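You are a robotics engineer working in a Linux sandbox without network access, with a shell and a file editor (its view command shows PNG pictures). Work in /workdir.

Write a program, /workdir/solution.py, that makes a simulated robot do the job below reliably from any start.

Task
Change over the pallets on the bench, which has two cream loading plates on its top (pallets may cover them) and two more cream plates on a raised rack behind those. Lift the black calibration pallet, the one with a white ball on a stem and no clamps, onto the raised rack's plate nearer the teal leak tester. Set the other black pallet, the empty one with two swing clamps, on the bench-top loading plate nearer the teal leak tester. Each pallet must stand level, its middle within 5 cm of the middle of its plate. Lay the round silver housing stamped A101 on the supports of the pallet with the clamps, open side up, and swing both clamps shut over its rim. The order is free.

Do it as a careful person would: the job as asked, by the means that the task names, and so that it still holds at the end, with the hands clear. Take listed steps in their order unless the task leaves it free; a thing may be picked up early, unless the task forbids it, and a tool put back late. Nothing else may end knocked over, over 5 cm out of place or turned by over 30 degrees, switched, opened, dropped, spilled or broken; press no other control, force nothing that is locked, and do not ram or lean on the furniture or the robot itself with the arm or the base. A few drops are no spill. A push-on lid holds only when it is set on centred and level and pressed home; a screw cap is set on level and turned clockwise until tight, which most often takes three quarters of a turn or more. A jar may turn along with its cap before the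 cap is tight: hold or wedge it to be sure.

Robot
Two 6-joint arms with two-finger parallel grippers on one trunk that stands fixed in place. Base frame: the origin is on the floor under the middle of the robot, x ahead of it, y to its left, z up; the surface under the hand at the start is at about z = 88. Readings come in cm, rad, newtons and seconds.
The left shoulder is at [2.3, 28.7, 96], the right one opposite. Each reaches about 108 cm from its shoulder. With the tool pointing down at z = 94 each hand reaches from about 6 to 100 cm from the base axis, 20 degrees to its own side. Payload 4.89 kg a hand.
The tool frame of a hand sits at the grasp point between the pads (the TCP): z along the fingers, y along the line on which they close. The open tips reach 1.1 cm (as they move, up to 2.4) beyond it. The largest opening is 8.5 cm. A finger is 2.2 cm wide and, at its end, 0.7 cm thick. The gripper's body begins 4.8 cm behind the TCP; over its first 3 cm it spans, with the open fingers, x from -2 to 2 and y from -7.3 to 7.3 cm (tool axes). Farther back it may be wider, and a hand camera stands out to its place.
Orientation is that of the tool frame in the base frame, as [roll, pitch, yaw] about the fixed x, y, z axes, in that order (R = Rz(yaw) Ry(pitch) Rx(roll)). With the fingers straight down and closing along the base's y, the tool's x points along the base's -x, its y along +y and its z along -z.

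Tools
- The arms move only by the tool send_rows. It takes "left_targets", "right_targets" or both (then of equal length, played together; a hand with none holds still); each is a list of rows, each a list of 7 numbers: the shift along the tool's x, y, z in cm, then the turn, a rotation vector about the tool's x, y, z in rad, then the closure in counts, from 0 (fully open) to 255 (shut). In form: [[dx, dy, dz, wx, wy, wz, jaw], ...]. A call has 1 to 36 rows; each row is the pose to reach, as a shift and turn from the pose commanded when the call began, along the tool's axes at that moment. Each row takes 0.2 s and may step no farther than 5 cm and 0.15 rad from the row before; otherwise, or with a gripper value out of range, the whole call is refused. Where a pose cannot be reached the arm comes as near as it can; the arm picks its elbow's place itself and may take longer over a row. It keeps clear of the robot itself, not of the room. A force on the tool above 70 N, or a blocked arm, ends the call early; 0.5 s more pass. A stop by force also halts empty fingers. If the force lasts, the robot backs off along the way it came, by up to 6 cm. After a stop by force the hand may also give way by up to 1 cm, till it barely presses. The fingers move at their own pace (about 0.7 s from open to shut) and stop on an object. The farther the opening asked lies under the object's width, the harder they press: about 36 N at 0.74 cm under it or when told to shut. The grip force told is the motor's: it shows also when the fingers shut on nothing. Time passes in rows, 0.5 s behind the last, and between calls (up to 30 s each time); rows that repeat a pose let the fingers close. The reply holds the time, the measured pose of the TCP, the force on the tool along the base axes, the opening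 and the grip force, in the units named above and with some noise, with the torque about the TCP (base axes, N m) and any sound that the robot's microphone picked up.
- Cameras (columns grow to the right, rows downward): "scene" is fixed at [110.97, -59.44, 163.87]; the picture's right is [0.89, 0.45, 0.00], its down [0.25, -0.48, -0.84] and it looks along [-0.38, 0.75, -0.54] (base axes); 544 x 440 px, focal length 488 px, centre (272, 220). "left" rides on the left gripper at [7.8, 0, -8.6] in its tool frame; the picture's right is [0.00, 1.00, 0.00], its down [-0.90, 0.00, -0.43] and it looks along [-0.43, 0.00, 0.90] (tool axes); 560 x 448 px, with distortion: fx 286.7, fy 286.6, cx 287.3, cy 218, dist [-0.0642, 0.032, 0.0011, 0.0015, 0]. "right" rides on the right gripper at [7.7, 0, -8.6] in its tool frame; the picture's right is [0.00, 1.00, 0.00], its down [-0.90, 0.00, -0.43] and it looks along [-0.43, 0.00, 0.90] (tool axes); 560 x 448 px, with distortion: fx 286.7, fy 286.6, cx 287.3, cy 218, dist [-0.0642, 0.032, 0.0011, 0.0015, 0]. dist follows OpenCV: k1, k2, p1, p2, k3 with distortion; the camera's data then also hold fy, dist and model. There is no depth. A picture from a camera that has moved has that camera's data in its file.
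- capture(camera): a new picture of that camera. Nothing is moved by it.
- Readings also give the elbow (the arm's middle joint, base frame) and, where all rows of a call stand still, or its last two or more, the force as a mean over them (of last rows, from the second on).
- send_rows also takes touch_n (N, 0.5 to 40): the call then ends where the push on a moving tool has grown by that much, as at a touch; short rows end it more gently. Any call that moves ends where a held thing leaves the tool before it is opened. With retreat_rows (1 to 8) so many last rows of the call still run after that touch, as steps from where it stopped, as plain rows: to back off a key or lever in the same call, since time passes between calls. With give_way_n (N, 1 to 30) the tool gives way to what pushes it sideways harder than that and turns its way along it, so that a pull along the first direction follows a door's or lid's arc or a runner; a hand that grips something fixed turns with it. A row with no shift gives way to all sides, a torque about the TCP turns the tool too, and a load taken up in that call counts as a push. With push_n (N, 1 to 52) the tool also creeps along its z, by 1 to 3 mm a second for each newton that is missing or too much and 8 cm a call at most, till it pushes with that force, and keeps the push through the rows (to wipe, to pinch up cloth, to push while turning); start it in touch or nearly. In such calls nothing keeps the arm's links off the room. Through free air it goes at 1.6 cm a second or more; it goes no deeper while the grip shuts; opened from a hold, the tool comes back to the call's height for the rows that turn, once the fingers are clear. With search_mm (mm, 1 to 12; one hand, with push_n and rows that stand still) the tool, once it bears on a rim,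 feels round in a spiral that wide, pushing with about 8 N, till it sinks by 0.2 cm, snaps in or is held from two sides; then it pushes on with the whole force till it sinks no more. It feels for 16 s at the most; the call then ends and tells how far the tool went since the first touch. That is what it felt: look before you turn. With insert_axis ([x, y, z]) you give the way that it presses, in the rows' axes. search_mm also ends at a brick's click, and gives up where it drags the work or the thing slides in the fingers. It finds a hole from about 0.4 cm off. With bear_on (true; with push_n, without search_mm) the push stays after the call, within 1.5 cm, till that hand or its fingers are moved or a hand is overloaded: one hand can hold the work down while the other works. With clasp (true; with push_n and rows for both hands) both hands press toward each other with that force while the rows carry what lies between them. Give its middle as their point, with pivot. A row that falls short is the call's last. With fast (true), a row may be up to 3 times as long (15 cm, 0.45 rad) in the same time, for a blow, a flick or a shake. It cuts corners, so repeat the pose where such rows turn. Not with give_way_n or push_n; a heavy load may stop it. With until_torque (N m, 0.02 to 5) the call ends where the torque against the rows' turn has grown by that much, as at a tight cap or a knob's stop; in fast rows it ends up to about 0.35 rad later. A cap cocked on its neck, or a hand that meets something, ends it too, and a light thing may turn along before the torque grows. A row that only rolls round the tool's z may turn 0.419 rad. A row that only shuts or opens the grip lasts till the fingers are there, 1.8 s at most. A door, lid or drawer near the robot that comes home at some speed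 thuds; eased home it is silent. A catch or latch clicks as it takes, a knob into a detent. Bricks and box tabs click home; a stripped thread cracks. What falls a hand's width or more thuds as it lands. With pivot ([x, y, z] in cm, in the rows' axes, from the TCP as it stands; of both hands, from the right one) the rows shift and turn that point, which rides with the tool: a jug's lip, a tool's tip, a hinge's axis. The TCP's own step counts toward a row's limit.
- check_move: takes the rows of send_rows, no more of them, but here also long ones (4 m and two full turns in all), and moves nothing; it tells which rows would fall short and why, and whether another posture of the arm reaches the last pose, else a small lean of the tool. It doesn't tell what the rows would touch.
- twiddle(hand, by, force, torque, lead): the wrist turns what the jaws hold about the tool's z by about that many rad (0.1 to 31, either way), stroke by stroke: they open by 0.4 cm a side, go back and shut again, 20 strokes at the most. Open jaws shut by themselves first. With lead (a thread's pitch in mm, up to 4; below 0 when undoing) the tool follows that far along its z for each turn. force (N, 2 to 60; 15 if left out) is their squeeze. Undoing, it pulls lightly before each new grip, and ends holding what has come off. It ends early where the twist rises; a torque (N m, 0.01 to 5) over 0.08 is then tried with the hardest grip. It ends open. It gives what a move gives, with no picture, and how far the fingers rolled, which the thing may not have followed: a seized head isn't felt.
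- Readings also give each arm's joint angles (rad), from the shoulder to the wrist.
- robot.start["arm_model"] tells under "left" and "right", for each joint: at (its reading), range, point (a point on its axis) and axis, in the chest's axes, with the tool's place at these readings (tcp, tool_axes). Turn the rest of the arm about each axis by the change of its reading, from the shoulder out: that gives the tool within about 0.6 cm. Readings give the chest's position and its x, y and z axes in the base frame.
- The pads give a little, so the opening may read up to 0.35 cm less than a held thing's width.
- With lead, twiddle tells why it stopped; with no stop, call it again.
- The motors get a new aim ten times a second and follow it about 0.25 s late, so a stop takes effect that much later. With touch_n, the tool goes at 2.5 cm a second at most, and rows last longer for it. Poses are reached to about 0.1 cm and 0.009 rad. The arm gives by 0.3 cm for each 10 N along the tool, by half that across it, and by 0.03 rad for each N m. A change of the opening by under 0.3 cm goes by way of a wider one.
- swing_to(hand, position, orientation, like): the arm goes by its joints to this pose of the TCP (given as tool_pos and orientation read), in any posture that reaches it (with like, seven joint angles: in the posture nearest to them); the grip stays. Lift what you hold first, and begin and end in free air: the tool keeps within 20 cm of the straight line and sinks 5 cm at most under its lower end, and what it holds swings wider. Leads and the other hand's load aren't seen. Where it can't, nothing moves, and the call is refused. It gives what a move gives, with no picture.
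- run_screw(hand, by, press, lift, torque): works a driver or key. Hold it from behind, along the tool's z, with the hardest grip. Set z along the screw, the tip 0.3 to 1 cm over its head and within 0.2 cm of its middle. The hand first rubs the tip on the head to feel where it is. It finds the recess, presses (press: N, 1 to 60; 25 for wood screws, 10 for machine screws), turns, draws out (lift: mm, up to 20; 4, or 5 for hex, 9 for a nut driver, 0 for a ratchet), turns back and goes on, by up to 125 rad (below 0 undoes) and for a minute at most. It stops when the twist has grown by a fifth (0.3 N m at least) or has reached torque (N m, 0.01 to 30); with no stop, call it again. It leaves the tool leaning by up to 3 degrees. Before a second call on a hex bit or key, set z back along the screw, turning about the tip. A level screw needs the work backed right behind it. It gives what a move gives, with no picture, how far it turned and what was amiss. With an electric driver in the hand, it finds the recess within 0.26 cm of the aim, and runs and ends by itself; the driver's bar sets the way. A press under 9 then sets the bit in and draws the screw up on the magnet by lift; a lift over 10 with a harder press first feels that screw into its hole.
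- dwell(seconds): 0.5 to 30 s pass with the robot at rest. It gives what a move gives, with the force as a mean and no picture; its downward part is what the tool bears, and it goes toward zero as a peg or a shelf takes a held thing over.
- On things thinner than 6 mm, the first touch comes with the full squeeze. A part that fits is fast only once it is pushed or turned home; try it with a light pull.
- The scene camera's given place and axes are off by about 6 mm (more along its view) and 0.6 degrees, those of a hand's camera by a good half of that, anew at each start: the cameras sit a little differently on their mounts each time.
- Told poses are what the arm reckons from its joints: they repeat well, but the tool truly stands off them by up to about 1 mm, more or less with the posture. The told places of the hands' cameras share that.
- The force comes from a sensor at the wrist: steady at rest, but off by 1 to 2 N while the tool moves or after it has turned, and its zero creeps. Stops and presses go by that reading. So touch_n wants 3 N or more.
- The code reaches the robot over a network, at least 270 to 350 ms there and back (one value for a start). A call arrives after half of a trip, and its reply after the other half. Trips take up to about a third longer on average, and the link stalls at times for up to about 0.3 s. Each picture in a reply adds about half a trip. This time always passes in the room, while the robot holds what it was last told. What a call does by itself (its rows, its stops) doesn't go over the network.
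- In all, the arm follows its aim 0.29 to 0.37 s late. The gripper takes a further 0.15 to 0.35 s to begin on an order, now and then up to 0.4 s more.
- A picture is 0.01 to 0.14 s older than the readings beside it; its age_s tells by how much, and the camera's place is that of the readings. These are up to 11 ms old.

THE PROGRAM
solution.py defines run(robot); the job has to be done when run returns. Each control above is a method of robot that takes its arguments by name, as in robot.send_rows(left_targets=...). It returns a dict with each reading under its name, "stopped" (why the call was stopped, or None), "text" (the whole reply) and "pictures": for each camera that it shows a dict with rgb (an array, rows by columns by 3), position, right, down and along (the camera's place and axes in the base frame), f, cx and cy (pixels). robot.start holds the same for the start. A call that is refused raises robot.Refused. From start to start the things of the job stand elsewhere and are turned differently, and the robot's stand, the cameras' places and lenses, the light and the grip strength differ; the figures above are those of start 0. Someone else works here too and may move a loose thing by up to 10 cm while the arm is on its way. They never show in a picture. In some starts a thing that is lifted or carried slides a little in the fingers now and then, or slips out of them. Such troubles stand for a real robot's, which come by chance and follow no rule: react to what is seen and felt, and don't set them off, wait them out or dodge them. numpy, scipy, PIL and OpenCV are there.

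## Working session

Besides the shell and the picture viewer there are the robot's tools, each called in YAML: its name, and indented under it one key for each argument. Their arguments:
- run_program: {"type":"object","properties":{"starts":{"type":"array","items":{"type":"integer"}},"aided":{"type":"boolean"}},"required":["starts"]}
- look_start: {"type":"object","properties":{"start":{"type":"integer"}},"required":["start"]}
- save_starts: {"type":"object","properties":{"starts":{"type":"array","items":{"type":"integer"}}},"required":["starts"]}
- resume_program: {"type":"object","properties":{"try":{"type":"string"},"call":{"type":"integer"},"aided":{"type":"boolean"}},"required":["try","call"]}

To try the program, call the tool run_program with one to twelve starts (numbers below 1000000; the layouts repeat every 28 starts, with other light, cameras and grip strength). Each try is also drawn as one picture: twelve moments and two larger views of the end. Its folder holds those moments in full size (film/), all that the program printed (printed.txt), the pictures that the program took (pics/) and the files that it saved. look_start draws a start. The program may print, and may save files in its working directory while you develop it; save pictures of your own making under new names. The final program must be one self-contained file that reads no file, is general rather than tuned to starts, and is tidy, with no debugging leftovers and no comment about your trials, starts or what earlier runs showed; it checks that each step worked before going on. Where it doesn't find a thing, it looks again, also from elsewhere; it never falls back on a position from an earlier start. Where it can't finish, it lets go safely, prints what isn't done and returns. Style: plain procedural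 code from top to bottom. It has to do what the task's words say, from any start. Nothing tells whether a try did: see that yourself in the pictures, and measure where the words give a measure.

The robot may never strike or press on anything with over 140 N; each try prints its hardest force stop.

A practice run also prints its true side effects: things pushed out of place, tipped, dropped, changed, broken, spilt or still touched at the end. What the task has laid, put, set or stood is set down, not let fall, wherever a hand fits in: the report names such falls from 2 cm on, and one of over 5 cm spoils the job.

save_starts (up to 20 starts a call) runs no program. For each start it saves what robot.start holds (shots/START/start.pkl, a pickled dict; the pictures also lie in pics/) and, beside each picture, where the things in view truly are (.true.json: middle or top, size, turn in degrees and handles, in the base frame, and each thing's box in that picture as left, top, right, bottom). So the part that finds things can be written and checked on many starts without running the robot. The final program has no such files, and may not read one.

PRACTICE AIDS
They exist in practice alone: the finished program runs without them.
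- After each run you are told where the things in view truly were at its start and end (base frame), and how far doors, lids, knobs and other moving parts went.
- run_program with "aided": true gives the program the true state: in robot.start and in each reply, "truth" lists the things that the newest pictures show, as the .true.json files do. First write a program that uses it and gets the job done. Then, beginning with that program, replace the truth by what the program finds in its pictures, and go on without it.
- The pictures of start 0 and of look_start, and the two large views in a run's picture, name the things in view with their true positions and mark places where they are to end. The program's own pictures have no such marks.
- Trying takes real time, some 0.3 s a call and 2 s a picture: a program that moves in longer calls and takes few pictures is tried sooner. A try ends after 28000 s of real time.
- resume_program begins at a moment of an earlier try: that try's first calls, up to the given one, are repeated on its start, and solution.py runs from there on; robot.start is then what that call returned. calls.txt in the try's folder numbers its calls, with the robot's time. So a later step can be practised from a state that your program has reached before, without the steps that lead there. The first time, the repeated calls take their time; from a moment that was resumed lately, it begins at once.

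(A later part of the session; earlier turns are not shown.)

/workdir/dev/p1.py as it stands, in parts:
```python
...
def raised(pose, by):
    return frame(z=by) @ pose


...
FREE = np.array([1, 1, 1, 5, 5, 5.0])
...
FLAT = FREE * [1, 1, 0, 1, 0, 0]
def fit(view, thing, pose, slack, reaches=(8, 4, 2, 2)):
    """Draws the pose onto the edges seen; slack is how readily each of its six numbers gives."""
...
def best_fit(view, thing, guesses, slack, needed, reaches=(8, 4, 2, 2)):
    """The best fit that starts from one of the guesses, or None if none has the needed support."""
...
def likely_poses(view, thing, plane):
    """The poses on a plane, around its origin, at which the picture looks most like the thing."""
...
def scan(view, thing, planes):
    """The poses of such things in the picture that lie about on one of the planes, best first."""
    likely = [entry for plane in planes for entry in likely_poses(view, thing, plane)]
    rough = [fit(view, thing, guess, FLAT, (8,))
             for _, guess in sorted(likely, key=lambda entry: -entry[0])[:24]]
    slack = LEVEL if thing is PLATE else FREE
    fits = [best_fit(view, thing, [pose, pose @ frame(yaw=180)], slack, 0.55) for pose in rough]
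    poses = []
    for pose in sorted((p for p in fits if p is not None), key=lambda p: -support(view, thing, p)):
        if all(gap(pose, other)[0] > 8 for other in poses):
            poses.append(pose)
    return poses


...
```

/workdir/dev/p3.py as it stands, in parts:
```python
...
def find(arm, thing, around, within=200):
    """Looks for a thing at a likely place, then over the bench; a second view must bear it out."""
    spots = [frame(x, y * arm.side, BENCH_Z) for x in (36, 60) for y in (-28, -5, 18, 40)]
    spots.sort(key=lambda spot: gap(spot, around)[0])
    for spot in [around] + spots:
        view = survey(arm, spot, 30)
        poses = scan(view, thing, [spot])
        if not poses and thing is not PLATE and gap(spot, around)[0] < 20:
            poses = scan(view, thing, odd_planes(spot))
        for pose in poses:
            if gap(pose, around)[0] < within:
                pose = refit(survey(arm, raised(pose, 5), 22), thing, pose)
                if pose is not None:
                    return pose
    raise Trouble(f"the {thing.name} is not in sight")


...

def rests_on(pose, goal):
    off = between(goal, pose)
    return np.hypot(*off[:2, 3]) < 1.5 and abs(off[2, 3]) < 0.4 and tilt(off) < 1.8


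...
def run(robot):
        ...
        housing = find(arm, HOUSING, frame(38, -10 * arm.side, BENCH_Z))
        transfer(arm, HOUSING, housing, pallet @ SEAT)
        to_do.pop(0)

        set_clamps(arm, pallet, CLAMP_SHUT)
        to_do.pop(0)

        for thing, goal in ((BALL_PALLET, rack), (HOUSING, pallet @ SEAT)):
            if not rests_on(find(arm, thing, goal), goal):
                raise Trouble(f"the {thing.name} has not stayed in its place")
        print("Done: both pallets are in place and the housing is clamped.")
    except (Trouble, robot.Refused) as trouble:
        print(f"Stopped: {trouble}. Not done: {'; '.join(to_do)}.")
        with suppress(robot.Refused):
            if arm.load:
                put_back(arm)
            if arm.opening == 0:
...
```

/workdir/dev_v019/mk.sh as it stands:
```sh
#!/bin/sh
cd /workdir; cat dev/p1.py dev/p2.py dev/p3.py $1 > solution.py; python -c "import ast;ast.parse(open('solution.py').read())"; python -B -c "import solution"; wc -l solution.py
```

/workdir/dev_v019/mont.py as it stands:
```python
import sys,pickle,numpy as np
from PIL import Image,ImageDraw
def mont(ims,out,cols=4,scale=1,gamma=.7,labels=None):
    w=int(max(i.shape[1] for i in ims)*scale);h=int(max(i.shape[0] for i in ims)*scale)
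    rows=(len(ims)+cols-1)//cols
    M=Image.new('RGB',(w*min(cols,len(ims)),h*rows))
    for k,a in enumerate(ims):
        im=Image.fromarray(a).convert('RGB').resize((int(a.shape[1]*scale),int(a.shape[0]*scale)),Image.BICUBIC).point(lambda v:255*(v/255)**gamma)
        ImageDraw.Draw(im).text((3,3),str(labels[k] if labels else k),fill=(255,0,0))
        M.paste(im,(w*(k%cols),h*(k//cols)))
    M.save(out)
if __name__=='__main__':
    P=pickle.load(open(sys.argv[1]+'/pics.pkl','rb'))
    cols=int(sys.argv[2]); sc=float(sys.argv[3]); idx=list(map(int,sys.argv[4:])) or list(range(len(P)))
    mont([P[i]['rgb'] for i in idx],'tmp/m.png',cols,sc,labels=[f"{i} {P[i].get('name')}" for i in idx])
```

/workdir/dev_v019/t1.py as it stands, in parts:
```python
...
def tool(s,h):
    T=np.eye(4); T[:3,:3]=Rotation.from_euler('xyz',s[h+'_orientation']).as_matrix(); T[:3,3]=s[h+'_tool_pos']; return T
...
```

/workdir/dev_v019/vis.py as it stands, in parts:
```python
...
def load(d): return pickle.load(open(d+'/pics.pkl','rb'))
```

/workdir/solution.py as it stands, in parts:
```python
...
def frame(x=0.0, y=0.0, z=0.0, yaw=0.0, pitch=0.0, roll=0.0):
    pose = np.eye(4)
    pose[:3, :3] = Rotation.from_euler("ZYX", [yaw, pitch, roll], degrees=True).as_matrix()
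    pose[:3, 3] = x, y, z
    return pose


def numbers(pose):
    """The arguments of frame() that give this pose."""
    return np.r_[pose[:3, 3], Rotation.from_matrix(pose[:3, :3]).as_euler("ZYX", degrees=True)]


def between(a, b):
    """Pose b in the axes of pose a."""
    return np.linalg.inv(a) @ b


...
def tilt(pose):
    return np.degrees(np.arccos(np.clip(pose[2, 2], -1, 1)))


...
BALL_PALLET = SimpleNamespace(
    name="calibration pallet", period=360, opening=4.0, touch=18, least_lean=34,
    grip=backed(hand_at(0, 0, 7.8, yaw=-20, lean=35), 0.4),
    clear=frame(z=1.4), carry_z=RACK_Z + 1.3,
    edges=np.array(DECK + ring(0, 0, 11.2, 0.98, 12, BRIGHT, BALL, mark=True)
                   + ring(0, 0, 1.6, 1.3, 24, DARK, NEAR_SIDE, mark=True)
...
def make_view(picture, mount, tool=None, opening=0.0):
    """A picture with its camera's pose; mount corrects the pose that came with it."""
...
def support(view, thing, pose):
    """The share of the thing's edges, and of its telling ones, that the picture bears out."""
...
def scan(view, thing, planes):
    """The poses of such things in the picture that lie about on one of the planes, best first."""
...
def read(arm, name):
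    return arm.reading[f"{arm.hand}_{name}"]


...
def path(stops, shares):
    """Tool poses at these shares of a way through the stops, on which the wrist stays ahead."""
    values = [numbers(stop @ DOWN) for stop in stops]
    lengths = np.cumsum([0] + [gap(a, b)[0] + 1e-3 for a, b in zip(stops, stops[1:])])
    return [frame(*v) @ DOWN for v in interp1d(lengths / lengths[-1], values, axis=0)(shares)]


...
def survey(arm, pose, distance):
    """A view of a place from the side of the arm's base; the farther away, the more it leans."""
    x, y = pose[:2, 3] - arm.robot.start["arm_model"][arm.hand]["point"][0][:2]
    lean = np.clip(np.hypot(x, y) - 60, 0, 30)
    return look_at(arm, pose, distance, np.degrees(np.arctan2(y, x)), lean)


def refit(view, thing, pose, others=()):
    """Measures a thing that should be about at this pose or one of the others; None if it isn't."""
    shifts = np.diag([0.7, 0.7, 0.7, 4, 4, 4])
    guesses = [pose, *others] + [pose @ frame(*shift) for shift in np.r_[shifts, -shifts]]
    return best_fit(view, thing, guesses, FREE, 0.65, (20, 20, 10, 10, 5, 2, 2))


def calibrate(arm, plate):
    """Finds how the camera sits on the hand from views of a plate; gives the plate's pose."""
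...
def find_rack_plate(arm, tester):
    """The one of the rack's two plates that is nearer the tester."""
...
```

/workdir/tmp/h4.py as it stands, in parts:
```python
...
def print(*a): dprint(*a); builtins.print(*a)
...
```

run_program:
  starts: [104,211,333,471,590,1003,2718,4040,31415,77777,250001,902113]

```text
start 104: the program ran to its end; ended at 413 s after 154 calls; force stops 0; side effects: none; picture: runs/025_start104/film.png
truly, at the start (base frame, cm): calibration pallet middle [67.9, 17.5, 95.3], turned -90.0 degrees; left buffer slot top [102.8, 17.5, 101.0], turned -90.0 degrees; fixture pallet middle [67.8, -7.5, 94.7], turned -90.0 degrees; left loading station top [70.5, 17.5, 89.2], turned -90.0 degrees; cast housing middle [42.6, -38.7, 89.7], turned -96.0 degrees; seat of pallet twenty-two top [70.5, -7.5, 96.7], turned -90.0 degrees; left swing clamp of pallet twenty-two middle [79.7, 0.2, 101.6], turned to 95.0 degrees (shut 0.0, open 95.0); right swing clamp of pallet twenty-two middle [61.3, -15.2, 101.6], turned to 95.0 degrees (shut 0.0, open 95.0); lid latch middle [65.0, 38.8, 101.2], turned to 0.0 degrees (shut 0.0, open 95.0); tester reset button middle [57.2, 43.0, 94.4], slid to -0.0 (shut 0.0, open 0.3); leak test button middle [57.2, 48.0, 94.4], slid to -0.0 (shut 0.0, open 0.3)
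truly, at the end (base frame, cm): calibration pallet middle [100.1, 17.5, 107.1], turned -90.0 degrees; left buffer slot top [102.8, 17.5, 101.0], turned -90.0 degrees; fixture pallet middle [67.9, 17.5, 94.7], turned -90.0 degrees; cast housing middle [70.5, 17.5, 98.4], turned -48.0 degrees; seat of pallet twenty-two top [70.5, 17.5, 96.7], turned -90.0 degrees; left swing clamp of pallet twenty-two middle [79.1, 25.2, 101.6], turned to 0.0 degrees (shut 0.0, open 95.0); right swing clamp of pallet twenty-two middle [61.9, 9.8, 101.6], turned to -0.0 degrees (shut 0.0, open 95.0); lid latch middle [65.0, 38.8, 101.2], turned to 0.0 degrees (shut 0.0, open 95.0); leak tester lid middle [75.9, 52.0, 98.9], turned to -0.0 degrees (shut 0.0, open 100.0)
truly, parts that move: left swing clamp of pallet twenty-two turns from 0 (shut) to 95 (open) degrees: 95 at the start, -0 to 95 on the way, 0 at the end; right swing clamp of pallet twenty-two turns from 0 (shut) to 95 (open) degrees: 95 at the start, -0 to 95 on the way, -0 at the end; lid latch turns from 0 (shut) to 95 (open) degrees: 0 at the start, 0 to 0 on the way, 0 at the end; tester reset button slides from 0 (shut) to 3 (open) mm: -0 at the start, -0 to -0 on the way, -0 at the end; leak test button slides from 0 (shut) to 3 (open) mm: -0 at the start, -0 to -0 on the way, -0 at the end; leak tester lid turns from 0 (shut) to 100 (open) degrees: -0 at the start, -0 to -0 on the way, -0 at the end; probe plunger slides from 0 (shut) to 60 (open) mm: -0 at the start, -0 to -0 on the way, -0 at the end; probe carriage slides from 0 (shut) to 90 (open) mm: 0 at the start, 0 to 0 on the way, 0 at the end
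Trying again: the calibration pallet is not between the fingers.
Done: both pallets are in place and the housing is clamped.

start 211: the program ran to its end; ended at 414 s after 143 calls; force stops 0; side effects: none; picture: runs/025_start211/film.png
truly, at the start (base frame, cm): calibration pallet middle [67.8, 22.5, 95.3], turned -90.0 degrees; left buffer slot top [102.8, 22.5, 101.0], turned -90.0 degrees; fixture pallet middle [67.8, -2.5, 94.7], turned -90.0 degrees; left loading station top [70.5, 22.5, 89.2], turned -90.0 degrees; cast housing middle [41.4, -33.2, 89.7], turned 40.0 degrees; seat of pallet twenty-two top [70.5, -2.5, 96.7], turned -90.0 degrees; left swing clamp of pallet twenty-two middle [79.7, 5.2, 101.6], turned to 95.0 degrees (shut 0.0, open 95.0); right swing clamp of pallet twenty-two middle [61.3, -10.2, 101.6], turned to 95.0 degrees (shut 0.0, open 95.0); lid latch middle [65.0, 43.8, 101.2], turned to 0.0 degrees (shut 0.0, open 95.0)
truly, at the end (base frame, cm): calibration pallet middle [100.1, 22.5, 107.1], turned -90.0 degrees; left buffer slot top [102.8, 22.5, 101.0], turned -90.0 degrees; fixture pallet middle [67.9, 22.5, 94.7], turned -90.0 degrees; cast housing middle [70.5, 22.5, 98.4], turned 96.0 degrees; seat of pallet twenty-two top [70.5, 22.5, 96.7], turned -90.0 degrees; left swing clamp of pallet twenty-two middle [79.1, 30.2, 101.6], turned to 0.0 degrees (shut 0.0, open 95.0); right swing clamp of pallet twenty-two middle [61.9, 14.8, 101.6], turned to -0.0 degrees (shut 0.0, open 95.0); lid latch middle [65.0, 43.8, 101.2], turned to 0.0 degrees (shut 0.0, open 95.0); tester reset button middle [57.2, 48.0, 94.4], slid to -0.0 (shut 0.0, open 0.3); leak tester lid middle [75.9, 57.0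, 98.9], turned to -0.0 degrees (shut 0.0, open 100.0)
truly, parts that move: left swing clamp of pallet twenty-two turns from 0 (shut) to 95 (open) degrees: 95 at the start, -0 to 95 on the way, 0 at the end; right swing clamp of pallet twenty-two turns from 0 (shut) to 95 (open) degrees: 95 at the start, -0 to 95 on the way, -0 at the end; lid latch turns from 0 (shut) to 95 (open) degrees: 0 at the start, 0 to 0 on the way, 0 at the end; leak tester lid turns from 0 (shut) to 100 (open) degrees: -0 at the start, -0 to -0 on the way, -0 at the end; tester reset button slides from 0 (shut) to 3 (open) mm: -0 at the start, -0 to -0 on the way, -0 at the end; probe plunger slides from 0 (shut) to 60 (open) mm: -0 at the start, -0 to -0 on the way, -0 at the end; probe carriage slides from 0 (shut) to 90 (open) mm: 0 at the start, 0 to 0 on the way, 0 at the end
Trying again: the housing is no longer where it was.
Done: both pallets are in place and the housing is clamped.

start 333: the program ran to its end; ended at 359 s after 131 calls; force stops 0; side effects: none; picture: runs/025_start333/film.png
truly, at the start (base frame, cm): calibration pallet middle [62.9, 22.5, 95.3], turned -90.0 degrees; left buffer slot top [97.8, 22.5, 101.0], turned -90.0 degrees; fixture pallet middle [62.8, -2.5, 94.7], turned -90.0 degrees; left loading station top [65.5, 22.5, 89.2], turned -90.0 degrees; cast housing middle [38.2, -26.1, 89.7], turned 0.0 degrees; seat of pallet twenty-two top [65.5, -2.5, 96.7], turned -90.0 degrees; left swing clamp of pallet twenty-two middle [74.7, 5.2, 101.6], turned to 95.0 degrees (shut 0.0, open 95.0); right swing clamp of pallet twenty-two middle [56.3, -10.2, 101.6], turned to 95.0 degrees (shut 0.0, open 95.0); probe plunger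 middle [73.0, -35.0, 104.2], slid to -0.0 (shut 0.0, open 6.0); probe carriage middle [79.1, -34.8, 114.7], slid to 0.0 (shut 0.0, open 9.0)
truly, at the end (base frame, cm): calibration pallet middle [95.2, 22.5, 107.1], turned -90.0 degrees; left buffer slot top [97.8, 22.5, 101.0], turned -90.0 degrees; fixture pallet middle [62.9, 22.5, 94.7], turned -90.0 degrees; cast housing middle [65.6, 22.5, 98.4], turned 60.0 degrees; seat of pallet twenty-two top [65.5, 22.5, 96.7], turned -90.0 degrees; left swing clamp of pallet twenty-two middle [74.1, 30.2, 101.6], turned to 0.0 degrees (shut 0.0, open 95.0); right swing clamp of pallet twenty-two middle [56.9, 14.8, 101.6], turned to -0.0 degrees (shut 0.0, open 95.0); lid latch middle [60.0, 43.8, 101.2], turned to 0.0 degrees (shut 0.0, open 95.0); tester reset button middle [52.2, 48.0, 94.4], slid to -0.0 (shut 0.0, open 0.3); leak tester lid middle [70.9, 57.0, 98.9], turned to -0.0 degrees (shut 0.0, open 100.0); leak test button middle [52.2, 53.0, 94.4], slid to -0.0 (shut 0.0, open 0.3)
truly, parts that move: left swing clamp of pallet twenty-two turns from 0 (shut) to 95 (open) degrees: 95 at the start, -0 to 95 on the way, 0 at the end; right swing clamp of pallet twenty-two turns from 0 (shut) to 95 (open) degrees: 95 at the start, -0 to 95 on the way, -0 at the end; probe plunger slides from 0 (shut) to 60 (open) mm: -0 at the start, -0 to -0 on the way, -0 at the end; probe carriage slides from 0 (shut) to 90 (open) mm: 0 at the start, 0 to 0 on the way, 0 at the end; lid latch turns from 0 (shut) to 95 (open) degrees: 0 at the start, 0 to 0 on the way, 0 at the end; leak tester lid turns from 0 (shut) to 100 (open) degrees: -0 at the start, -0 to -0 on the way, -0 at the end; tester reset button slides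 from 0 (shut) to 3 (open) mm: -0 at the start, -0 to -0 on the way, -0 at the end; leak test button slides from 0 (shut) to 3 (open) mm: -0 at the start, -0 to -0 on the way, -0 at the end
Done: both pallets are in place and the housing is clamped.

start 471: the program ran to its end; ended at 346 s after 129 calls; force stops 0; side effects: none; picture: runs/025_start471/film.png
truly, at the start (base frame, cm): calibration pallet middle [67.8, 17.5, 95.3], turned -90.0 degrees; left buffer slot top [102.8, 17.5, 101.0], turned -90.0 degrees; fixture pallet middle [67.8, -7.5, 94.7], turned -90.0 degrees; left loading station top [70.5, 17.5, 89.2], turned -90.0 degrees; cast housing middle [36.8, -11.6, 89.7], turned -81.0 degrees; seat of pallet twenty-two top [70.5, -7.5, 96.7], turned -90.0 degrees; left swing clamp of pallet twenty-two middle [79.7, 0.2, 101.6], turned to 95.0 degrees (shut 0.0, open 95.0); right swing clamp of pallet twenty-two middle [61.3, -15.2, 101.6], turned to 95.0 degrees (shut 0.0, open 95.0); lid latch middle [65.0, 38.8, 101.2], turned to 0.0 degrees (shut 0.0, open 95.0); tester reset button middle [57.2, 43.0, 94.4], slid to -0.0 (shut 0.0, open 0.3); leak test button middle [57.2, 48.0, 94.4], slid to -0.0 (shut 0.0, open 0.3)
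truly, at the end (base frame, cm): calibration pallet middle [100.2, 17.5, 107.1], turned -90.0 degrees; left buffer slot top [102.8, 17.5, 101.0], turned -90.0 degrees; fixture pallet middle [67.9, 17.5, 94.7], turned -90.0 degrees; cast housing middle [70.6, 17.5, 98.4], turned -12.0 degrees; seat of pallet twenty-two top [70.5, 17.5, 96.7], turned -90.0 degrees; left swing clamp of pallet twenty-two middle [79.1, 25.2, 101.6], turned to 0.0 degrees (shut 0.0, open 95.0); right swing clamp of pallet twenty-two middle [61.9, 9.8, 101.6], turned to -0.0 degrees (shut 0.0, open 95.0); lid latch middle [65.0, 38.8, 101.2], turned to 0.0 degrees (shut 0.0, open 95.0); tester reset button middle [57.2, 43.0, 94.4], slid to -0.0 (shut 0.0, open 0.3); leak tester lid middle [75.9, 52.0, 98.9], turned to -0.0 degrees (shut 0.0, open 100.0); leak test button middle [57.2, 48.0, 94.4], slid to -0.0 (shut 0.0, open 0.3)
truly, parts that move: left swing clamp of pallet twenty-two turns from 0 (shut) to 95 (open) degrees: 95 at the start, -0 to 95 on the way, 0 at the end; right swing clamp of pallet twenty-two turns from 0 (shut) to 95 (open) degrees: 95 at the start, -0 to 95 on the way, -0 at the end; lid latch turns from 0 (shut) to 95 (open) degrees: 0 at the start, 0 to 0 on the way, 0 at the end; tester reset button slides from 0 (shut) to 3 (open) mm: -0 at the start, -0 to -0 on the way, -0 at the end; leak test button slides from 0 (shut) to 3 (open) mm: -0 at the start, -0 to -0 on the way, -0 at the end; leak tester lid turns from 0 (shut) to 100 (open) degrees: -0 at the start, -0 to -0 on the way, -0 at the end; probe plunger slides from 0 (shut) to 60 (open) mm: -0 at the start, -0 to -0 on the way, -0 at the end; probe carriage slides from 0 (shut) to 90 (open) mm: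 0 at the start, 0 to 0 on the way, 0 at the end
Done: both pallets are in place and the housing is clamped.

start 590: the program ran to its end; ended at 358 s after 128 calls; force stops 0; side effects: none; picture: runs/025_start590/film.png
truly, at the start (base frame, cm): calibration pallet middle [62.9, 27.5, 95.3], turned -90.0 degrees; left buffer slot top [97.8, 27.5, 101.0], turned -90.0 degrees; fixture pallet middle [62.9, 2.5, 94.7], turned -90.0 degrees; left loading station top [65.5, 27.5, 89.2], turned -90.0 degrees; cast housing middle [32.0, -16.7, 89.7], turned -19.0 degrees; seat of pallet twenty-two top [65.5, 2.5, 96.7], turned -90.0 degrees; left swing clamp of pallet twenty-two middle [74.7, 10.2, 101.6], turned to 95.0 degrees (shut 0.0, open 95.0); right swing clamp of pallet twenty-two middle [56.3, -5.2, 101.6], turned to 95.0 degrees (shut 0.0, open 95.0)
truly, at the end (base frame, cm): calibration pallet middle [95.2, 27.5, 107.1], turned -90.0 degrees; left buffer slot top [97.8, 27.5, 101.0], turned -90.0 degrees; fixture pallet middle [62.9, 27.5, 94.7], turned -90.0 degrees; left loading station top [65.5, 27.5, 89.2], turned -90.0 degrees; cast housing middle [65.6, 27.5, 98.4], turned 24.0 degrees; seat of pallet twenty-two top [65.5, 27.5, 96.7], turned -90.0 degrees; left swing clamp of pallet twenty-two middle [74.1, 35.2, 101.6], turned to 0.0 degrees (shut 0.0, open 95.0); right swing clamp of pallet twenty-two middle [56.9, 19.8, 101.6], turned to -0.0 degrees (shut 0.0, open 95.0)
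truly, parts that move: left swing clamp of pallet twenty-two turns from 0 (shut) to 95 (open) degrees: 95 at the start, -0 to 95 on the way, 0 at the end; right swing clamp of pallet twenty-two turns from 0 (shut) to 95 (open) degrees: 95 at the start, -0 to 95 on the way, -0 at the end; lid latch turns from 0 (shut) to 95 (open) degrees: 0 at the start, 0 to 0 on the way, 0 at the end; leak tester lid turns from 0 (shut) to 100 (open) degrees: -0 at the start, -0 to -0 on the way, -0 at the end; tester reset button slides from 0 (shut) to 3 (open) mm: -0 at the start, -0 to -0 on the way, -0 at the end; leak test button slides from 0 (shut) to 3 (open) mm: -0 at the start, -0 to -0 on the way, -0 at the end; probe carriage slides from 0 (shut) to 90 (open) mm: 0 at the start, 0 to 0 on the way, 0 at the end; probe plunger slides from 0 (shut) to 60 (open) mm: -0 at the start, -0 to -0 on the way, -0 at the end
Stopped: the calibration pallet has not stayed in its place. Not done: last check.

start 1003: the program ran to its end; ended at 368 s after 131 calls; force stops 0; side effects: none; picture: runs/025_start1003/film.png
truly, at the start (base frame, cm): calibration pallet middle [67.9, 17.5, 95.3], turned -90.0 degrees; left buffer slot top [102.8, 17.5, 101.0], turned -90.0 degrees; fixture pallet middle [67.8, -7.5, 94.7], turned -90.0 degrees; left loading station top [70.5, 17.5, 89.2], turned -90.0 degrees; cast housing middle [36.8, -11.6, 89.7], turned -81.0 degrees; seat of pallet twenty-two top [70.5, -7.5, 96.7], turned -90.0 degrees; left swing clamp of pallet twenty-two middle [79.7, 0.2, 101.6], turned to 95.0 degrees (shut 0.0, open 95.0); right swing clamp of pallet twenty-two middle [61.3, -15.2, 101.6], turned to 95.0 degrees (shut 0.0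, open 95.0); lid latch middle [65.0, 38.8, 101.2], turned to 0.0 degrees (shut 0.0, open 95.0); tester reset button middle [57.2, 43.0, 94.4], slid to -0.0 (shut 0.0, open 0.3); leak test button middle [57.2, 48.0, 94.4], slid to -0.0 (shut 0.0, open 0.3)
truly, at the end (base frame, cm): calibration pallet middle [100.1, 17.5, 107.1], turned -90.0 degrees; left buffer slot top [102.8, 17.5, 101.0], turned -90.0 degrees; fixture pallet middle [67.9, 17.5, 94.7], turned -90.0 degrees; cast housing middle [70.6, 17.5, 98.4], turned -12.0 degrees; seat of pallet twenty-two top [70.5, 17.5, 96.7], turned -90.0 degrees; left swing clamp of pallet twenty-two middle [79.1, 25.2, 101.6], turned to -0.0 degrees (shut 0.0, open 95.0); right swing clamp of pallet twenty-two middle [61.9, 9.8, 101.6], turned to -0.0 degrees (shut 0.0, open 95.0); lid latch middle [65.0, 38.8, 101.2], turned to 0.0 degrees (shut 0.0, open 95.0); tester reset button middle [57.2, 43.0, 94.4], slid to -0.0 (shut 0.0, open 0.3); leak tester lid middle [75.9, 52.0, 98.9], turned to -0.0 degrees (shut 0.0, open 100.0); leak test button middle [57.2, 48.0, 94.4], slid to -0.0 (shut 0.0, open 0.3)
truly, parts that move: left swing clamp of pallet twenty-two turns from 0 (shut) to 95 (open) degrees: 95 at the start, -0 to 95 on the way, -0 at the end; right swing clamp of pallet twenty-two turns from 0 (shut) to 95 (open) degrees: 95 at the start, -0 to 95 on the way, -0 at the end; lid latch turns from 0 (shut) to 95 (open) degrees: 0 at the start, 0 to 0 on the way, 0 at the end; tester reset button slides from 0 (shut) to 3 (open) mm: -0 at the start, -0 to -0 on the way, -0 at the end; leak test button slides from 0 (shut) to 3 (open) mm: -0 at the start, -0 to -0 on the way, -0 at the end; leak tester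 lid turns from 0 (shut) to 100 (open) degrees: -0 at the start, -0 to -0 on the way, -0 at the end; probe plunger slides from 0 (shut) to 60 (open) mm: -0 at the start, -0 to -0 on the way, -0 at the end; probe carriage slides from 0 (shut) to 90 (open) mm: 0 at the start, 0 to 0 on the way, 0 at the end
Done: both pallets are in place and the housing is clamped.

start 2718: the program ran to its end; ended at 354 s after 127 calls; force stops 0; side effects: none; picture: runs/025_start2718/film.png
truly, at the start (base frame, cm): calibration pallet middle [62.8, 27.5, 95.3], turned -90.0 degrees; left buffer slot top [97.8, 27.5, 101.0], turned -90.0 degrees; fixture pallet middle [62.8, 2.5, 94.7], turned -90.0 degrees; left loading station top [65.5, 27.5, 89.2], turned -90.0 degrees; cast housing middle [32.0, -16.7, 89.7], turned -19.0 degrees; seat of pallet twenty-two top [65.5, 2.5, 96.7], turned -90.0 degrees; left swing clamp of pallet twenty-two middle [74.7, 10.2, 101.6], turned to 95.0 degrees (shut 0.0, open 95.0); right swing clamp of pallet twenty-two middle [56.3, -5.2, 101.6], turned to 95.0 degrees (shut 0.0, open 95.0); lid latch middle [60.0, 48.8, 101.2], turned to 0.0 degrees (shut 0.0, open 95.0); probe plunger middle [73.0, -30.0, 104.2], slid to -0.0 (shut 0.0, open 6.0)
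truly, at the end (base frame, cm): calibration pallet middle [95.2, 27.5, 107.1], turned -90.0 degrees; left buffer slot top [97.8, 27.5, 101.0], turned -90.0 degrees; fixture pallet middle [62.9, 27.5, 94.7], turned -90.0 degrees; cast housing middle [65.6, 27.4, 98.4], turned 24.0 degrees; seat of pallet twenty-two top [65.5, 27.5, 96.7], turned -90.0 degrees; left swing clamp of pallet twenty-two middle [74.1, 35.2, 101.6], turned to 0.0 degrees (shut 0.0, open 95.0); right swing clamp of pallet twenty-two middle [56.9, 19.7, 101.6], turned to -0.0 degrees (shut 0.0, open 95.0); lid latch middle [60.0, 48.8, 101.2], turned to 0.0 degrees (shut 0.0, open 95.0); leak tester lid middle [70.9, 62.0, 98.9], turned to -0.0 degrees (shut 0.0, open 100.0); leak test button middle [52.2, 58.0, 94.4], slid to -0.0 (shut 0.0, open 0.3)
truly, parts that move: left swing clamp of pallet twenty-two turns from 0 (shut) to 95 (open) degrees: 95 at the start, -0 to 95 on the way, 0 at the end; right swing clamp of pallet twenty-two turns from 0 (shut) to 95 (open) degrees: 95 at the start, -0 to 95 on the way, -0 at the end; lid latch turns from 0 (shut) to 95 (open) degrees: 0 at the start, 0 to 0 on the way, 0 at the end; probe plunger slides from 0 (shut) to 60 (open) mm: -0 at the start, -0 to -0 on the way, -0 at the end; leak tester lid turns from 0 (shut) to 100 (open) degrees: -0 at the start, -0 to -0 on the way, -0 at the end; tester reset button slides from 0 (shut) to 3 (open) mm: -0 at the start, -0 to -0 on the way, -0 at the end; leak test button slides from 0 (shut) to 3 (open) mm: -0 at the start, -0 to -0 on the way, -0 at the end; probe carriage slides from 0 (shut) to 90 (open) mm: 0 at the start, 0 to 0 on the way, 0 at the end
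Done: both pallets are in place and the housing is clamped.

start 4040: the program ran to its end; ended at 370 s after 131 calls; force stops 0; side effects: none; picture: runs/025_start4040/film.png
truly, at the start (base frame, cm): calibration pallet middle [62.9, 22.5, 95.3], turned -90.0 degrees; left buffer slot top [97.8, 22.5, 101.0], turned -90.0 degrees; fixture pallet middle [62.8, -2.5, 94.7], turned -90.0 degrees; left loading station top [65.5, 22.5, 89.2], turned -90.0 degrees; cast housing middle [32.4, -8.0, 89.7], turned 176.0 degrees; seat of pallet twenty-two top [65.5, -2.5, 96.7], turned -90.0 degrees; left swing clamp of pallet twenty-two middle [74.7, 5.2, 101.6], turned to 95.0 degrees (shut 0.0, open 95.0); right swing clamp of pallet twenty-two middle [56.3, -10.2, 101.6], turned to 95.0 degrees (shut 0.0, open 95.0); lid latch middle [60.0, 43.8, 101.2], turned to 0.0 degrees (shut 0.0, open 95.0); tester reset button middle [52.2, 48.0, 94.4], slid to -0.0 (shut 0.0, open 0.3); probe plunger middle [73.0, -35.0, 104.2], slid to -0.0 (shut 0.0, open 6.0); leak test button middle [52.2, 53.0, 94.4], slid to -0.0 (shut 0.0, open 0.3); probe carriage middle [79.1, -34.8, 114.7], slid to 0.0 (shut 0.0, open 9.0)
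truly, at the end (base frame, cm): calibration pallet middle [95.1, 22.5, 107.1], turned -90.0 degrees; left buffer slot top [97.8, 22.5, 101.0], turned -90.0 degrees; fixture pallet middle [62.8, 22.5, 94.7], turned -90.0 degrees; cast housing middle [65.6, 22.4, 98.4], turned -120.0 degrees; seat of pallet twenty-two top [65.5, 22.5, 96.7], turned -90.0 degrees; left swing clamp of pallet twenty-two middle [74.1, 30.2, 101.6], turned to 0.0 degrees (shut 0.0, open 95.0); right swing clamp of pallet twenty-two middle [56.8, 14.8, 101.6], turned to -0.0 degrees (shut 0.0, open 95.0); lid latch middle [60.0, 43.8, 101.2], turned to 0.0 degrees (shut 0.0, open 95.0); tester reset button middle [52.2, 48.0, 94.4], slid to -0.0 (shut 0.0, open 0.3); leak tester lid middle [70.9, 57.0, 98.9], turned to -0.0 degrees (shut 0.0, open 100.0)
truly, parts that move: left swing clamp of pallet twenty-two turns from 0 (shut) to 95 (open) degrees: 95 at the start, -0 to 95 on the way, 0 at the end; right swing clamp of pallet twenty-two turns from 0 (shut) to 95 (open) degrees: 95 at the start, -0 to 95 on the way, -0 at the end; lid latch turns from 0 (shut) to 95 (open) degrees: 0 at the start, 0 to 0 on the way, 0 at the end; tester reset button slides from 0 (shut) to 3 (open) mm: -0 at the start, -0 to -0 on the way, -0 at the end; probe plunger slides from 0 (shut) to 60 (open) mm: -0 at the start, -0 to -0 on the way, -0 at the end; leak test button slides from 0 (shut) to 3 (open) mm: -0 at the start, -0 to -0 on the way, -0 at the end; probe carriage slides from 0 (shut) to 90 (open) mm: 0 at the start, 0 to 0 on the way, 0 at the end; leak tester lid turns from 0 (shut) to 100 (open) degrees: -0 at the start, -0 to -0 on the way, -0 at the end
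Done: both pallets are in place and the housing is clamped.

start 31415: the program ran to its end; ended at 426 s after 157 calls; force stops 0; side effects: none; picture: runs/025_start31415/film.png
truly, at the start (base frame, cm): calibration pallet middle [62.9, 22.5, 95.3], turned -90.0 degrees; left buffer slot top [97.8, 22.5, 101.0], turned -90.0 degrees; fixture pallet middle [62.8, -2.5, 94.7], turned -90.0 degrees; left loading station top [65.5, 22.5, 89.2], turned -90.0 degrees; cast housing middle [32.5, -24.6, 89.7], turned -159.0 degrees; seat of pallet twenty-two top [65.5, -2.5, 96.7], turned -90.0 degrees; left swing clamp of pallet twenty-two middle [74.7, 5.2, 101.6], turned to 95.0 degrees (shut 0.0, open 95.0); right swing clamp of pallet twenty-two middle [56.3, -10.2, 101.6], turned to 95.0 degrees (shut 0.0, open 95.0)
truly, at the end (base frame, cm): calibration pallet middle [95.2, 22.5, 107.1], turned -90.0 degrees; left buffer slot top [97.8, 22.5, 101.0], turned -90.0 degrees; fixture pallet middle [62.9, 22.5, 94.7], turned -90.0 degrees; cast housing middle [65.6, 22.5, 98.4], turned -12.0 degrees; seat of pallet twenty-two top [65.5, 22.5, 96.7], turned -90.0 degrees; left swing clamp of pallet twenty-two middle [74.1, 30.2, 101.6], turned to 0.0 degrees (shut 0.0, open 95.0); right swing clamp of pallet twenty-two middle [56.9, 14.8, 101.6], turned to -0.0 degrees (shut 0.0, open 95.0); lid latch middle [60.0, 43.8, 101.2], turned to 0.0 degrees (shut 0.0, open 95.0); leak tester lid middle [70.9, 57.0, 98.9], turned to -0.0 degrees (shut 0.0, open 100.0)
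truly, parts that move: left swing clamp of pallet twenty-two turns from 0 (shut) to 95 (open) degrees: 95 at the start, -0 to 95 on the way, 0 at the end; right swing clamp of pallet twenty-two turns from 0 (shut) to 95 (open) degrees: 95 at the start, -0 to 95 on the way, -0 at the end; lid latch turns from 0 (shut) to 95 (open) degrees: 0 at the start, 0 to 0 on the way, 0 at the end; leak tester lid turns from 0 (shut) to 100 (open) degrees: -0 at the start, -0 to -0 on the way, -0 at the end; probe carriage slides from 0 (shut) to 90 (open) mm: 0 at the start, 0 to 0 on the way, 0 at the end; probe plunger slides from 0 (shut) to 60 (open) mm: -0 at the start, -0 to -0 on the way, -0 at the end; tester reset button slides from 0 (shut) to 3 (open) mm: -0 at the start, -0 to -0 on the way, -0 at the end
Trying again: the housing is not between the fingers.
Done: both pallets are in place and the housing is clamped.

start 77777: the program ran to its end; ended at 352 s after 127 calls; force stops 0; side effects: none; picture: runs/025_start77777/film.png
truly, at the start (base frame, cm): calibration pallet middle [62.9, 22.5, 95.3], turned -90.0 degrees; left buffer slot top [97.8, 22.5, 101.0], turned -90.0 degrees; fixture pallet middle [62.8, -2.5, 94.7], turned -90.0 degrees; left loading station top [65.5, 22.5, 89.2], turned -90.0 degrees; cast housing middle [32.9, -3.9, 89.7], turned -176.0 degrees; seat of pallet twenty-two top [65.5, -2.5, 96.7], turned -90.0 degrees; left swing clamp of pallet twenty-two middle [74.7, 5.2, 101.6], turned to 95.0 degrees (shut 0.0, open 95.0); right swing clamp of pallet twenty-two middle [56.3, -10.2, 101.6], turned to 95.0 degrees (shut 0.0, open 95.0); lid latch middle [60.0, 43.8, 101.2], turned to 0.0 degrees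 (shut 0.0, open 95.0); tester reset button middle [52.2, 48.0, 94.4], slid to -0.0 (shut 0.0, open 0.3)
truly, at the end (base frame, cm): calibration pallet middle [95.2, 22.5, 107.1], turned -90.0 degrees; left buffer slot top [97.8, 22.5, 101.0], turned -90.0 degrees; fixture pallet middle [62.9, 22.5, 94.7], turned -90.0 degrees; cast housing middle [65.6, 22.4, 98.4], turned -120.0 degrees; seat of pallet twenty-two top [65.5, 22.5, 96.7], turned -90.0 degrees; left swing clamp of pallet twenty-two middle [74.1, 30.2, 101.6], turned to -0.0 degrees (shut 0.0, open 95.0); right swing clamp of pallet twenty-two middle [56.9, 14.8, 101.6], turned to -0.0 degrees (shut 0.0, open 95.0); lid latch middle [60.0, 43.8, 101.2], turned to 0.0 degrees (shut 0.0, open 95.0); tester reset button middle [52.2, 48.0, 94.4], slid to -0.0 (shut 0.0, open 0.3); leak tester lid middle [70.9, 57.0, 98.9], turned to -0.0 degrees (shut 0.0, open 100.0); leak test button middle [52.2, 53.0, 94.4], slid to -0.0 (shut 0.0, open 0.3)
truly, parts that move: left swing clamp of pallet twenty-two turns from 0 (shut) to 95 (open) degrees: 95 at the start, -0 to 95 on the way, -0 at the end; right swing clamp of pallet twenty-two turns from 0 (shut) to 95 (open) degrees: 95 at the start, -0 to 95 on the way, -0 at the end; lid latch turns from 0 (shut) to 95 (open) degrees: 0 at the start, 0 to 0 on the way, 0 at the end; tester reset button slides from 0 (shut) to 3 (open) mm: -0 at the start, -0 to -0 on the way, -0 at the end; leak tester lid turns from 0 (shut) to 100 (open) degrees: -0 at the start, -0 to -0 on the way, -0 at the end; leak test button slides from 0 (shut) to 3 (open) mm: -0 at the start, -0 to -0 on the way, -0 at the end; probe carriage slides from 0 (shut) to 90 (open)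 mm: 0 at the start, 0 to 0 on the way, 0 at the end; probe plunger slides from 0 (shut) to 60 (open) mm: -0 at the start, -0 to -0 on the way, -0 at the end
Done: both pallets are in place and the housing is clamped.

start 250001: the program ran to its end; ended at 353 s after 129 calls; force stops 0; side effects: none; picture: runs/025_start250001/film.png
truly, at the start (base frame, cm): calibration pallet middle [67.9, 22.5, 95.3], turned -90.0 degrees; left buffer slot top [102.8, 22.5, 101.0], turned -90.0 degrees; fixture pallet middle [67.8, -2.5, 94.7], turned -90.0 degrees; left loading station top [70.5, 22.5, 89.2], turned -90.0 degrees; cast housing middle [38.4, -20.0, 89.7], turned -13.0 degrees; seat of pallet twenty-two top [70.5, -2.5, 96.7], turned -90.0 degrees; left swing clamp of pallet twenty-two middle [79.7, 5.2, 101.6], turned to 95.0 degrees (shut 0.0, open 95.0); right swing clamp of pallet twenty-two middle [61.3, -10.2, 101.6], turned to 95.0 degrees (shut 0.0, open 95.0); probe plunger middle [78.0, -35.0, 104.2], slid to -0.0 (shut 0.0, open 6.0); probe carriage middle [84.1, -34.8, 114.7], slid to 0.0 (shut 0.0, open 9.0); lid latch middle [65.0, 43.8, 101.2], turned to 0.0 degrees (shut 0.0, open 95.0); tester reset button middle [57.2, 48.0, 94.4], slid to -0.0 (shut 0.0, open 0.3)
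truly, at the end (base frame, cm): calibration pallet middle [100.2, 22.5, 107.1], turned -90.0 degrees; left buffer slot top [102.8, 22.5, 101.0], turned -90.0 degrees; fixture pallet middle [67.9, 22.5, 94.7], turned -90.0 degrees; cast housing middle [70.6, 22.5, 98.4], turned 59.0 degrees; seat of pallet twenty-two top [70.5, 22.5, 96.7], turned -90.0 degrees; left swing clamp of pallet twenty-two middle [79.1, 30.2, 101.6], turned to 0.0 degrees (shut 0.0, open 95.0); right swing clamp of pallet twenty-two middle [61.9, 14.8, 101.6], turned to -0.0 degrees (shut 0.0, open 95.0); lid latch middle [65.0, 43.8, 101.2], turned to 0.0 degrees (shut 0.0, open 95.0); tester reset button middle [57.2, 48.0, 94.4], slid to -0.0 (shut 0.0, open 0.3); leak tester lid middle [75.9, 57.0, 98.9], turned to -0.0 degrees (shut 0.0, open 100.0)
truly, parts that move: left swing clamp of pallet twenty-two turns from 0 (shut) to 95 (open) degrees: 95 at the start, -0 to 95 on the way, 0 at the end; right swing clamp of pallet twenty-two turns from 0 (shut) to 95 (open) degrees: 95 at the start, -0 to 95 on the way, -0 at the end; probe plunger slides from 0 (shut) to 60 (open) mm: -0 at the start, -0 to -0 on the way, -0 at the end; probe carriage slides from 0 (shut) to 90 (open) mm: 0 at the start, 0 to 0 on the way, 0 at the end; lid latch turns from 0 (shut) to 95 (open) degrees: 0 at the start, 0 to 0 on the way, 0 at the end; tester reset button slides from 0 (shut) to 3 (open) mm: -0 at the start, -0 to -0 on the way, -0 at the end; leak tester lid turns from 0 (shut) to 100 (open) degrees: -0 at the start, -0 to -0 on the way, -0 at the end
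Done: both pallets are in place and the housing is clamped.

start 902113: the program ran to its end; ended at 360 s after 131 calls; force stops 0; side effects: none; picture: runs/025_start902113/film.png
truly, at the start (base frame, cm): calibration pallet middle [62.9, 27.5, 95.3], turned -90.0 degrees; left buffer slot top [97.8, 27.5, 101.0], turned -90.0 degrees; fixture pallet middle [62.9, 2.5, 94.7], turned -90.0 degrees; left loading station top [65.5, 27.5, 89.2], turned -90.0 degrees; cast housing middle [30.9, -2.6, 89.7], turned 78.0 degrees; seat of pallet twenty-two top [65.5, 2.5, 96.7], turned -90.0 degrees; left swing clamp of pallet twenty-two middle [74.7, 10.2, 101.6], turned to 95.0 degrees (shut 0.0, open 95.0); right swing clamp of pallet twenty-two middle [56.3, -5.2, 101.6], turned to 95.0 degrees (shut 0.0, open 95.0); lid latch middle [60.0, 48.8, 101.2], turned to 0.0 degrees (shut 0.0, open 95.0)
truly, at the end (base frame, cm): calibration pallet middle [95.2, 27.5, 107.1], turned -90.0 degrees; left buffer slot top [97.8, 27.5, 101.0], turned -90.0 degrees; fixture pallet middle [62.9, 27.5, 94.7], turned -90.0 degrees; cast housing middle [65.5, 27.5, 98.4], turned 132.0 degrees; seat of pallet twenty-two top [65.5, 27.5, 96.7], turned -90.0 degrees; left swing clamp of pallet twenty-two middle [74.1, 35.2, 101.6], turned to 0.0 degrees (shut 0.0, open 95.0); right swing clamp of pallet twenty-two middle [56.9, 19.8, 101.6], turned to -0.0 degrees (shut 0.0, open 95.0); lid latch middle [60.0, 48.8, 101.2], turned to 0.0 degrees (shut 0.0, open 95.0); tester reset button middle [52.2, 53.0, 94.4], slid to -0.0 (shut 0.0, open 0.3); leak tester lid middle [70.9, 62.0, 98.9], turned to -0.0 degrees (shut 0.0, open 100.0); leak test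 button middle [52.2, 58.0, 94.4], slid to -0.0 (shut 0.0, open 0.3)
truly, parts that move: left swing clamp of pallet twenty-two turns from 0 (shut) to 95 (open) degrees: 95 at the start, -0 to 95 on the way, 0 at the end; right swing clamp of pallet twenty-two turns from 0 (shut) to 95 (open) degrees: 95 at the start, -0 to 95 on the way, -0 at the end; lid latch turns from 0 (shut) to 95 (open) degrees: 0 at the start, 0 to 0 on the way, 0 at the end; leak tester lid turns from 0 (shut) to 100 (open) degrees: -0 at the start, -0 to -0 on the way, -0 at the end; tester reset button slides from 0 (shut) to 3 (open) mm: -0 at the start, -0 to -0 on the way, -0 at the end; leak test button slides from 0 (shut) to 3 (open) mm: -0 at the start, -0 to -0 on the way, -0 at the end; probe carriage slides from 0 (shut) to 90 (open) mm: 0 at the start, 0 to 0 on the way, 0 at the end; probe plunger slides from 0 (shut) to 60 (open) mm: -0 at the start, -0 to -0 on the way, -0 at the end
Done: both pallets are in place and the housing is clamped.
```

```bash
cd /workdir; cat > tmp/replay.py <<'EOF'
import sys,glob,json,numpy as np,pickle
sys.dont_write_bytecode=True; sys.path.insert(0,'.')
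from PIL import Image
import solution as S
from solution import *
np.set_printoptions(precision=2,suppress=True,linewidth=200)
ref=pickle.load(open('runs/019_start10/pics.pkl','rb'))[12]
CAM=between(ref['tool'],make_view(ref,np.eye(4)).camera)
def V(f,mount,o=8.5):
    p=json.load(open(f[:-3]+'json')); p['rgb']=np.array(Image.open(f).convert('RGB'))
    return make_view(p,mount,make_view(p,np.eye(4)).camera@np.linalg.inv(CAM),o)
def setup(d):
    fs=sorted(glob.glob(d+'/pics/*_left.png'))[2:]
    arm=SimpleNamespace(mount=np.eye(4),side=1); it=iter(fs)
    S.survey=S.look_at=lambda *a,**k:V(next(it),arm.mount)
    rack=S.calibrate(arm,S.find_rack_plate(arm,frame(70,60,90)))
    return fs,arm,rack
def one(d):
    fs,arm,rack=setup(d); out=[d]
    for f in fs[8:]:
        v=V(f,arm.mount)
        if v.tool[0,3]>81 and v.tool[2,3]>115:
            if v.tool[2,3]<121: v.opening=4.0
            a=refit(v,BALL_PALLET,rack)
            if a is None: out.append('NONE'); continue
            o=between(rack,a); out.append(f"{f[-12:-9]} z{o[2,3]:.2f} t{tilt(o):.1f} s{support(v,BALL_PALLET,a):.2f}")
            if v.tool[2,3]>126:
                for b in scan(v,BALL_PALLET,[rack])[:1]:
                    o=between(rack,b); out.append(f"(scan z{o[2,3]:.2f} t{tilt(o):.1f} y{numbers(o)[3]:.0f} s{support(v,BALL_PALLET,b):.2f})")
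    return ' | '.join(out)
if __name__=='__main__':
    for d in sorted(glob.glob(sys.argv[1])): print(one(d),flush=True)
EOF
python tmp/replay.py 'runs/025_*'; python tmp/replay.py 'runs/022_*'
```

```text
runs/025_start1003 | 054 z0.16 t0.1 s0.95 | 157 z0.20 t0.1 s0.92 | (scan z0.20 t0.1 y-0 s0.92) | 159 z0.26 t0.9 s0.89
runs/025_start104 | 083 z0.11 t0.0 s0.95 | 183 z0.20 t0.2 s0.92 | (scan z0.20 t0.2 y-0 s0.93) | 186 z0.23 t1.3 s0.89
runs/025_start211 | 051 z0.09 t0.4 s0.96 | 170 z0.17 t0.4 s0.92 | (scan z0.18 t0.4 y-0 s0.92) | 172 z0.12 t0.5 s0.94
runs/025_start250001 | 051 z0.14 t0.2 s0.96 | 154 z0.20 t0.2 s0.92 | (scan z0.20 t0.2 y-0 s0.90) | 156 z0.13 t0.1 s0.93
runs/025_start2718 | 051 z0.11 t0.3 s0.95 | 151 z0.10 t0.4 s0.88 | (scan z0.10 t0.5 y0 s0.88) | 153 z0.08 t0.3 s0.90
runs/025_start31415 | 052 z0.12 t0.2 s0.97 | 186 z0.19 t0.2 s0.90 | (scan z0.19 t0.3 y-0 s0.91) | 188 z0.18 t0.4 s0.90
runs/025_start333 | 057 z0.18 t0.2 s0.96 | 157 z0.22 t0.0 s0.92 | (scan z0.22 t0.1 y-0 s0.93) | 159 z0.28 t1.4 s0.88
runs/025_start4040 | 055 z0.15 t0.1 s0.94 | 156 z0.17 t0.2 s0.96 | (scan z0.18 t0.2 y-0 s0.92) | 158 z0.15 t0.2 s0.88
runs/025_start471 | 053 z0.12 t0.3 s0.92 | 154 z0.18 t0.3 s0.96 | (scan z0.16 t0.3 y-0 s0.95) | 156 z0.21 t1.3 s0.89
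runs/025_start590 | 055 z0.19 t0.2 s0.95 | 159 z0.23 t0.3 s0.88 | (scan z1.03 t1.0 y93 s0.60) | 161 z0.20 t0.2 s0.98 | (scan z0.24 t7.8 y2 s0.55)
runs/025_start77777 | 051 z0.17 t0.3 s0.93 | 151 z0.19 t0.3 s0.93 | (scan z0.18 t0.3 y-0 s0.91) | 153 z0.25 t1.4 s0.87
runs/025_start902113 | 059 z0.13 t0.2 s0.95 | 158 z0.12 t0.3 s0.88 | (scan z0.12 t0.3 y-0 s0.88) | 160 z0.13 t0.5 s0.90
runs/022_start1234 | 052 z0.16 t0.1 s0.94 | 168 z0.18 t0.2 s0.90 | (scan z0.18 t0.2 y-0 s0.91) | 170 z0.12 t0.0 s0.92
runs/022_start20 | 059 z0.07 t0.2 s0.94 | 161 z0.13 t0.3 s0.94 | (scan z0.13 t0.3 y-0 s0.94) | 164 z0.10 t0.4 s0.92
runs/022_start21 | 052 z0.12 t0.2 s0.94 | 152 z0.19 t0.2 s0.91 | (scan z0.19 t0.2 y-0 s0.89) | 154 z0.11 t0.2 s0.92
runs/022_start22 | 052 z0.11 t0.1 s0.95 | 151 z0.20 t0.2 s0.90 | (scan z0.19 t0.2 y0 s0.90) | 153 z0.12 t0.2 s0.89
runs/022_start23 | 055 z0.13 t0.2 s0.96 | 214 z0.18 t0.1 s0.97 | (scan z0.18 t0.1 y-0 s0.96) | 216 z0.17 t0.8 s0.90
runs/022_start24 | 059 z0.11 t0.1 s0.92 | 162 z0.15 t0.2 s0.87 | (scan z0.14 t0.2 y-0 s0.86) | 164 z0.10 t0.0 s0.89
runs/022_start25 | 057 z0.21 t0.2 s0.93 | 176 z0.27 t0.2 s0.92 | (scan z0.27 t0.2 y0 s0.92) | 178 z0.30 t0.9 s0.88
runs/022_start26 | 052 z0.19 t0.1 s0.95 | 169 z0.23 t0.1 s0.94 | (scan z0.24 t0.1 y-0 s0.93) | 171 z0.19 t0.4 s0.90
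runs/022_start27 | 052 z0.15 t0.2 s0.96 | 153 z0.24 t0.2 s0.92 | (scan z0.24 t0.2 y-0 s0.94) | 155 z0.22 t0.8 s0.88
runs/022_start56789 | 052 z0.23 t0.2 s0.95 | 153 z0.25 t0.0 s0.92 | (scan z0.24 t0.1 y0 s0.95) | 155 z0.24 t0.1 s0.92
```

```bash
cd /workdir; python - <<'EOF'
def sub(path, old, new):
    s=open(path).read(); assert s.count(old)==1,(path,old,s.count(old)); open(path,'w').write(s.replace(old,new))
sub('dev/p1.py','''    rough = [fit(view, thing, guess, FLAT, (8,))
             for _, guess in sorted(likely, key=lambda entry: -entry[0])[:24]]
''','''    guesses = planes[:1] + [pose for _, pose in sorted(likely, key=lambda entry: -entry[0])[:24]]
    rough = [fit(view, thing, guess, FLAT, (8,)) for guess in guesses]
''')
sub('dev/p3.py','''                pose = refit(survey(arm, raised(pose, 5), 22), thing, pose)
''','''                turned = [pose @ frame(yaw=angle) for angle in (90, 180, 270)]
                pose = refit(survey(arm, raised(pose, 5), 22), thing, pose, turned)
''')
sub('dev/p3.py','''def rests_on(pose, goal):
    off = between(goal, pose)
    return np.hypot(*off[:2, 3]) < 1.5 and abs(off[2, 3]) < 0.4 and tilt(off) < 1.8
''','''def rests_on(pose, goal, height=0.4, angle=1.8):
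    off = between(goal, pose)
    return np.hypot(*off[:2, 3]) < 1.5 and abs(off[2, 3]) < height and tilt(off) < angle
''')
sub('dev/p3.py','''if not rests_on(find(arm, thing, goal), goal):''','''if not rests_on(find(arm, thing, goal), goal, height=0.55, angle=2.5):''')
EOF
dev/mk.sh; awk 'length > 100' solution.py
cat > tmp/r2.py <<'EOF'
import sys; sys.path.insert(0,'tmp'); sys.path.insert(0,'dev')
from replay import *
from mont import mont
d='runs/025_start590'; print(one(d))
fs,arm,rack=setup(d)
v=V(fs[-2],arm.mount); v2=V(fs[-1],arm.mount)
for sc,p in likely_poses(v,BALL_PALLET,rack):
    q=best_fit(v,BALL_PALLET,[fit(v,BALL_PALLET,p,FLAT,(8,))@frame(yaw=a) for a in (0,180)],FREE,0.55)
    r=None if q is None else refit(v2,BALL_PALLET,q,[q@frame(yaw=a) for a in (90,180,270)])
    print(round(float(sc),1),numbers(p),None if q is None else numbers(q),None if r is None else (numbers(r),support(v2,BALL_PALLET,r)))
mont([np.array(Image.open(f).convert('RGB')) for f in (fs[5],fs[-2],fs[-1])],'tmp/r590.png',3,0.8,labels=[0,1,2])
EOF
python tmp/r2.py
```

```text
818 solution.py
runs/025_start590 | 055 z0.19 t0.2 s0.95 | 159 z0.23 t0.3 s0.88 | (scan z0.23 t0.2 y-0 s0.86) | 161 z0.20 t0.2 s0.98 | (scan z0.20 t0.3 y-0 s0.98)
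49.6 [ 97.88  27.43 101.    63.34   0.     0.  ] None None
48.7 [123.41  22.08 101.    90.34   0.     0.  ] [122.14  21.97 102.03  93.65  -1.     0.02] None
47.9 [ 111.96   13.51  101.   -179.66    0.      0.  ] None None
47.9 [ 122.9    22.58  101.   -179.66    0.      0.  ] None None
46.5 [ 122.43   18.07  101.   -134.66    0.      0.  ] None None
46.3 [119.9   24.06 101.    81.34   0.     0.  ] None None
```

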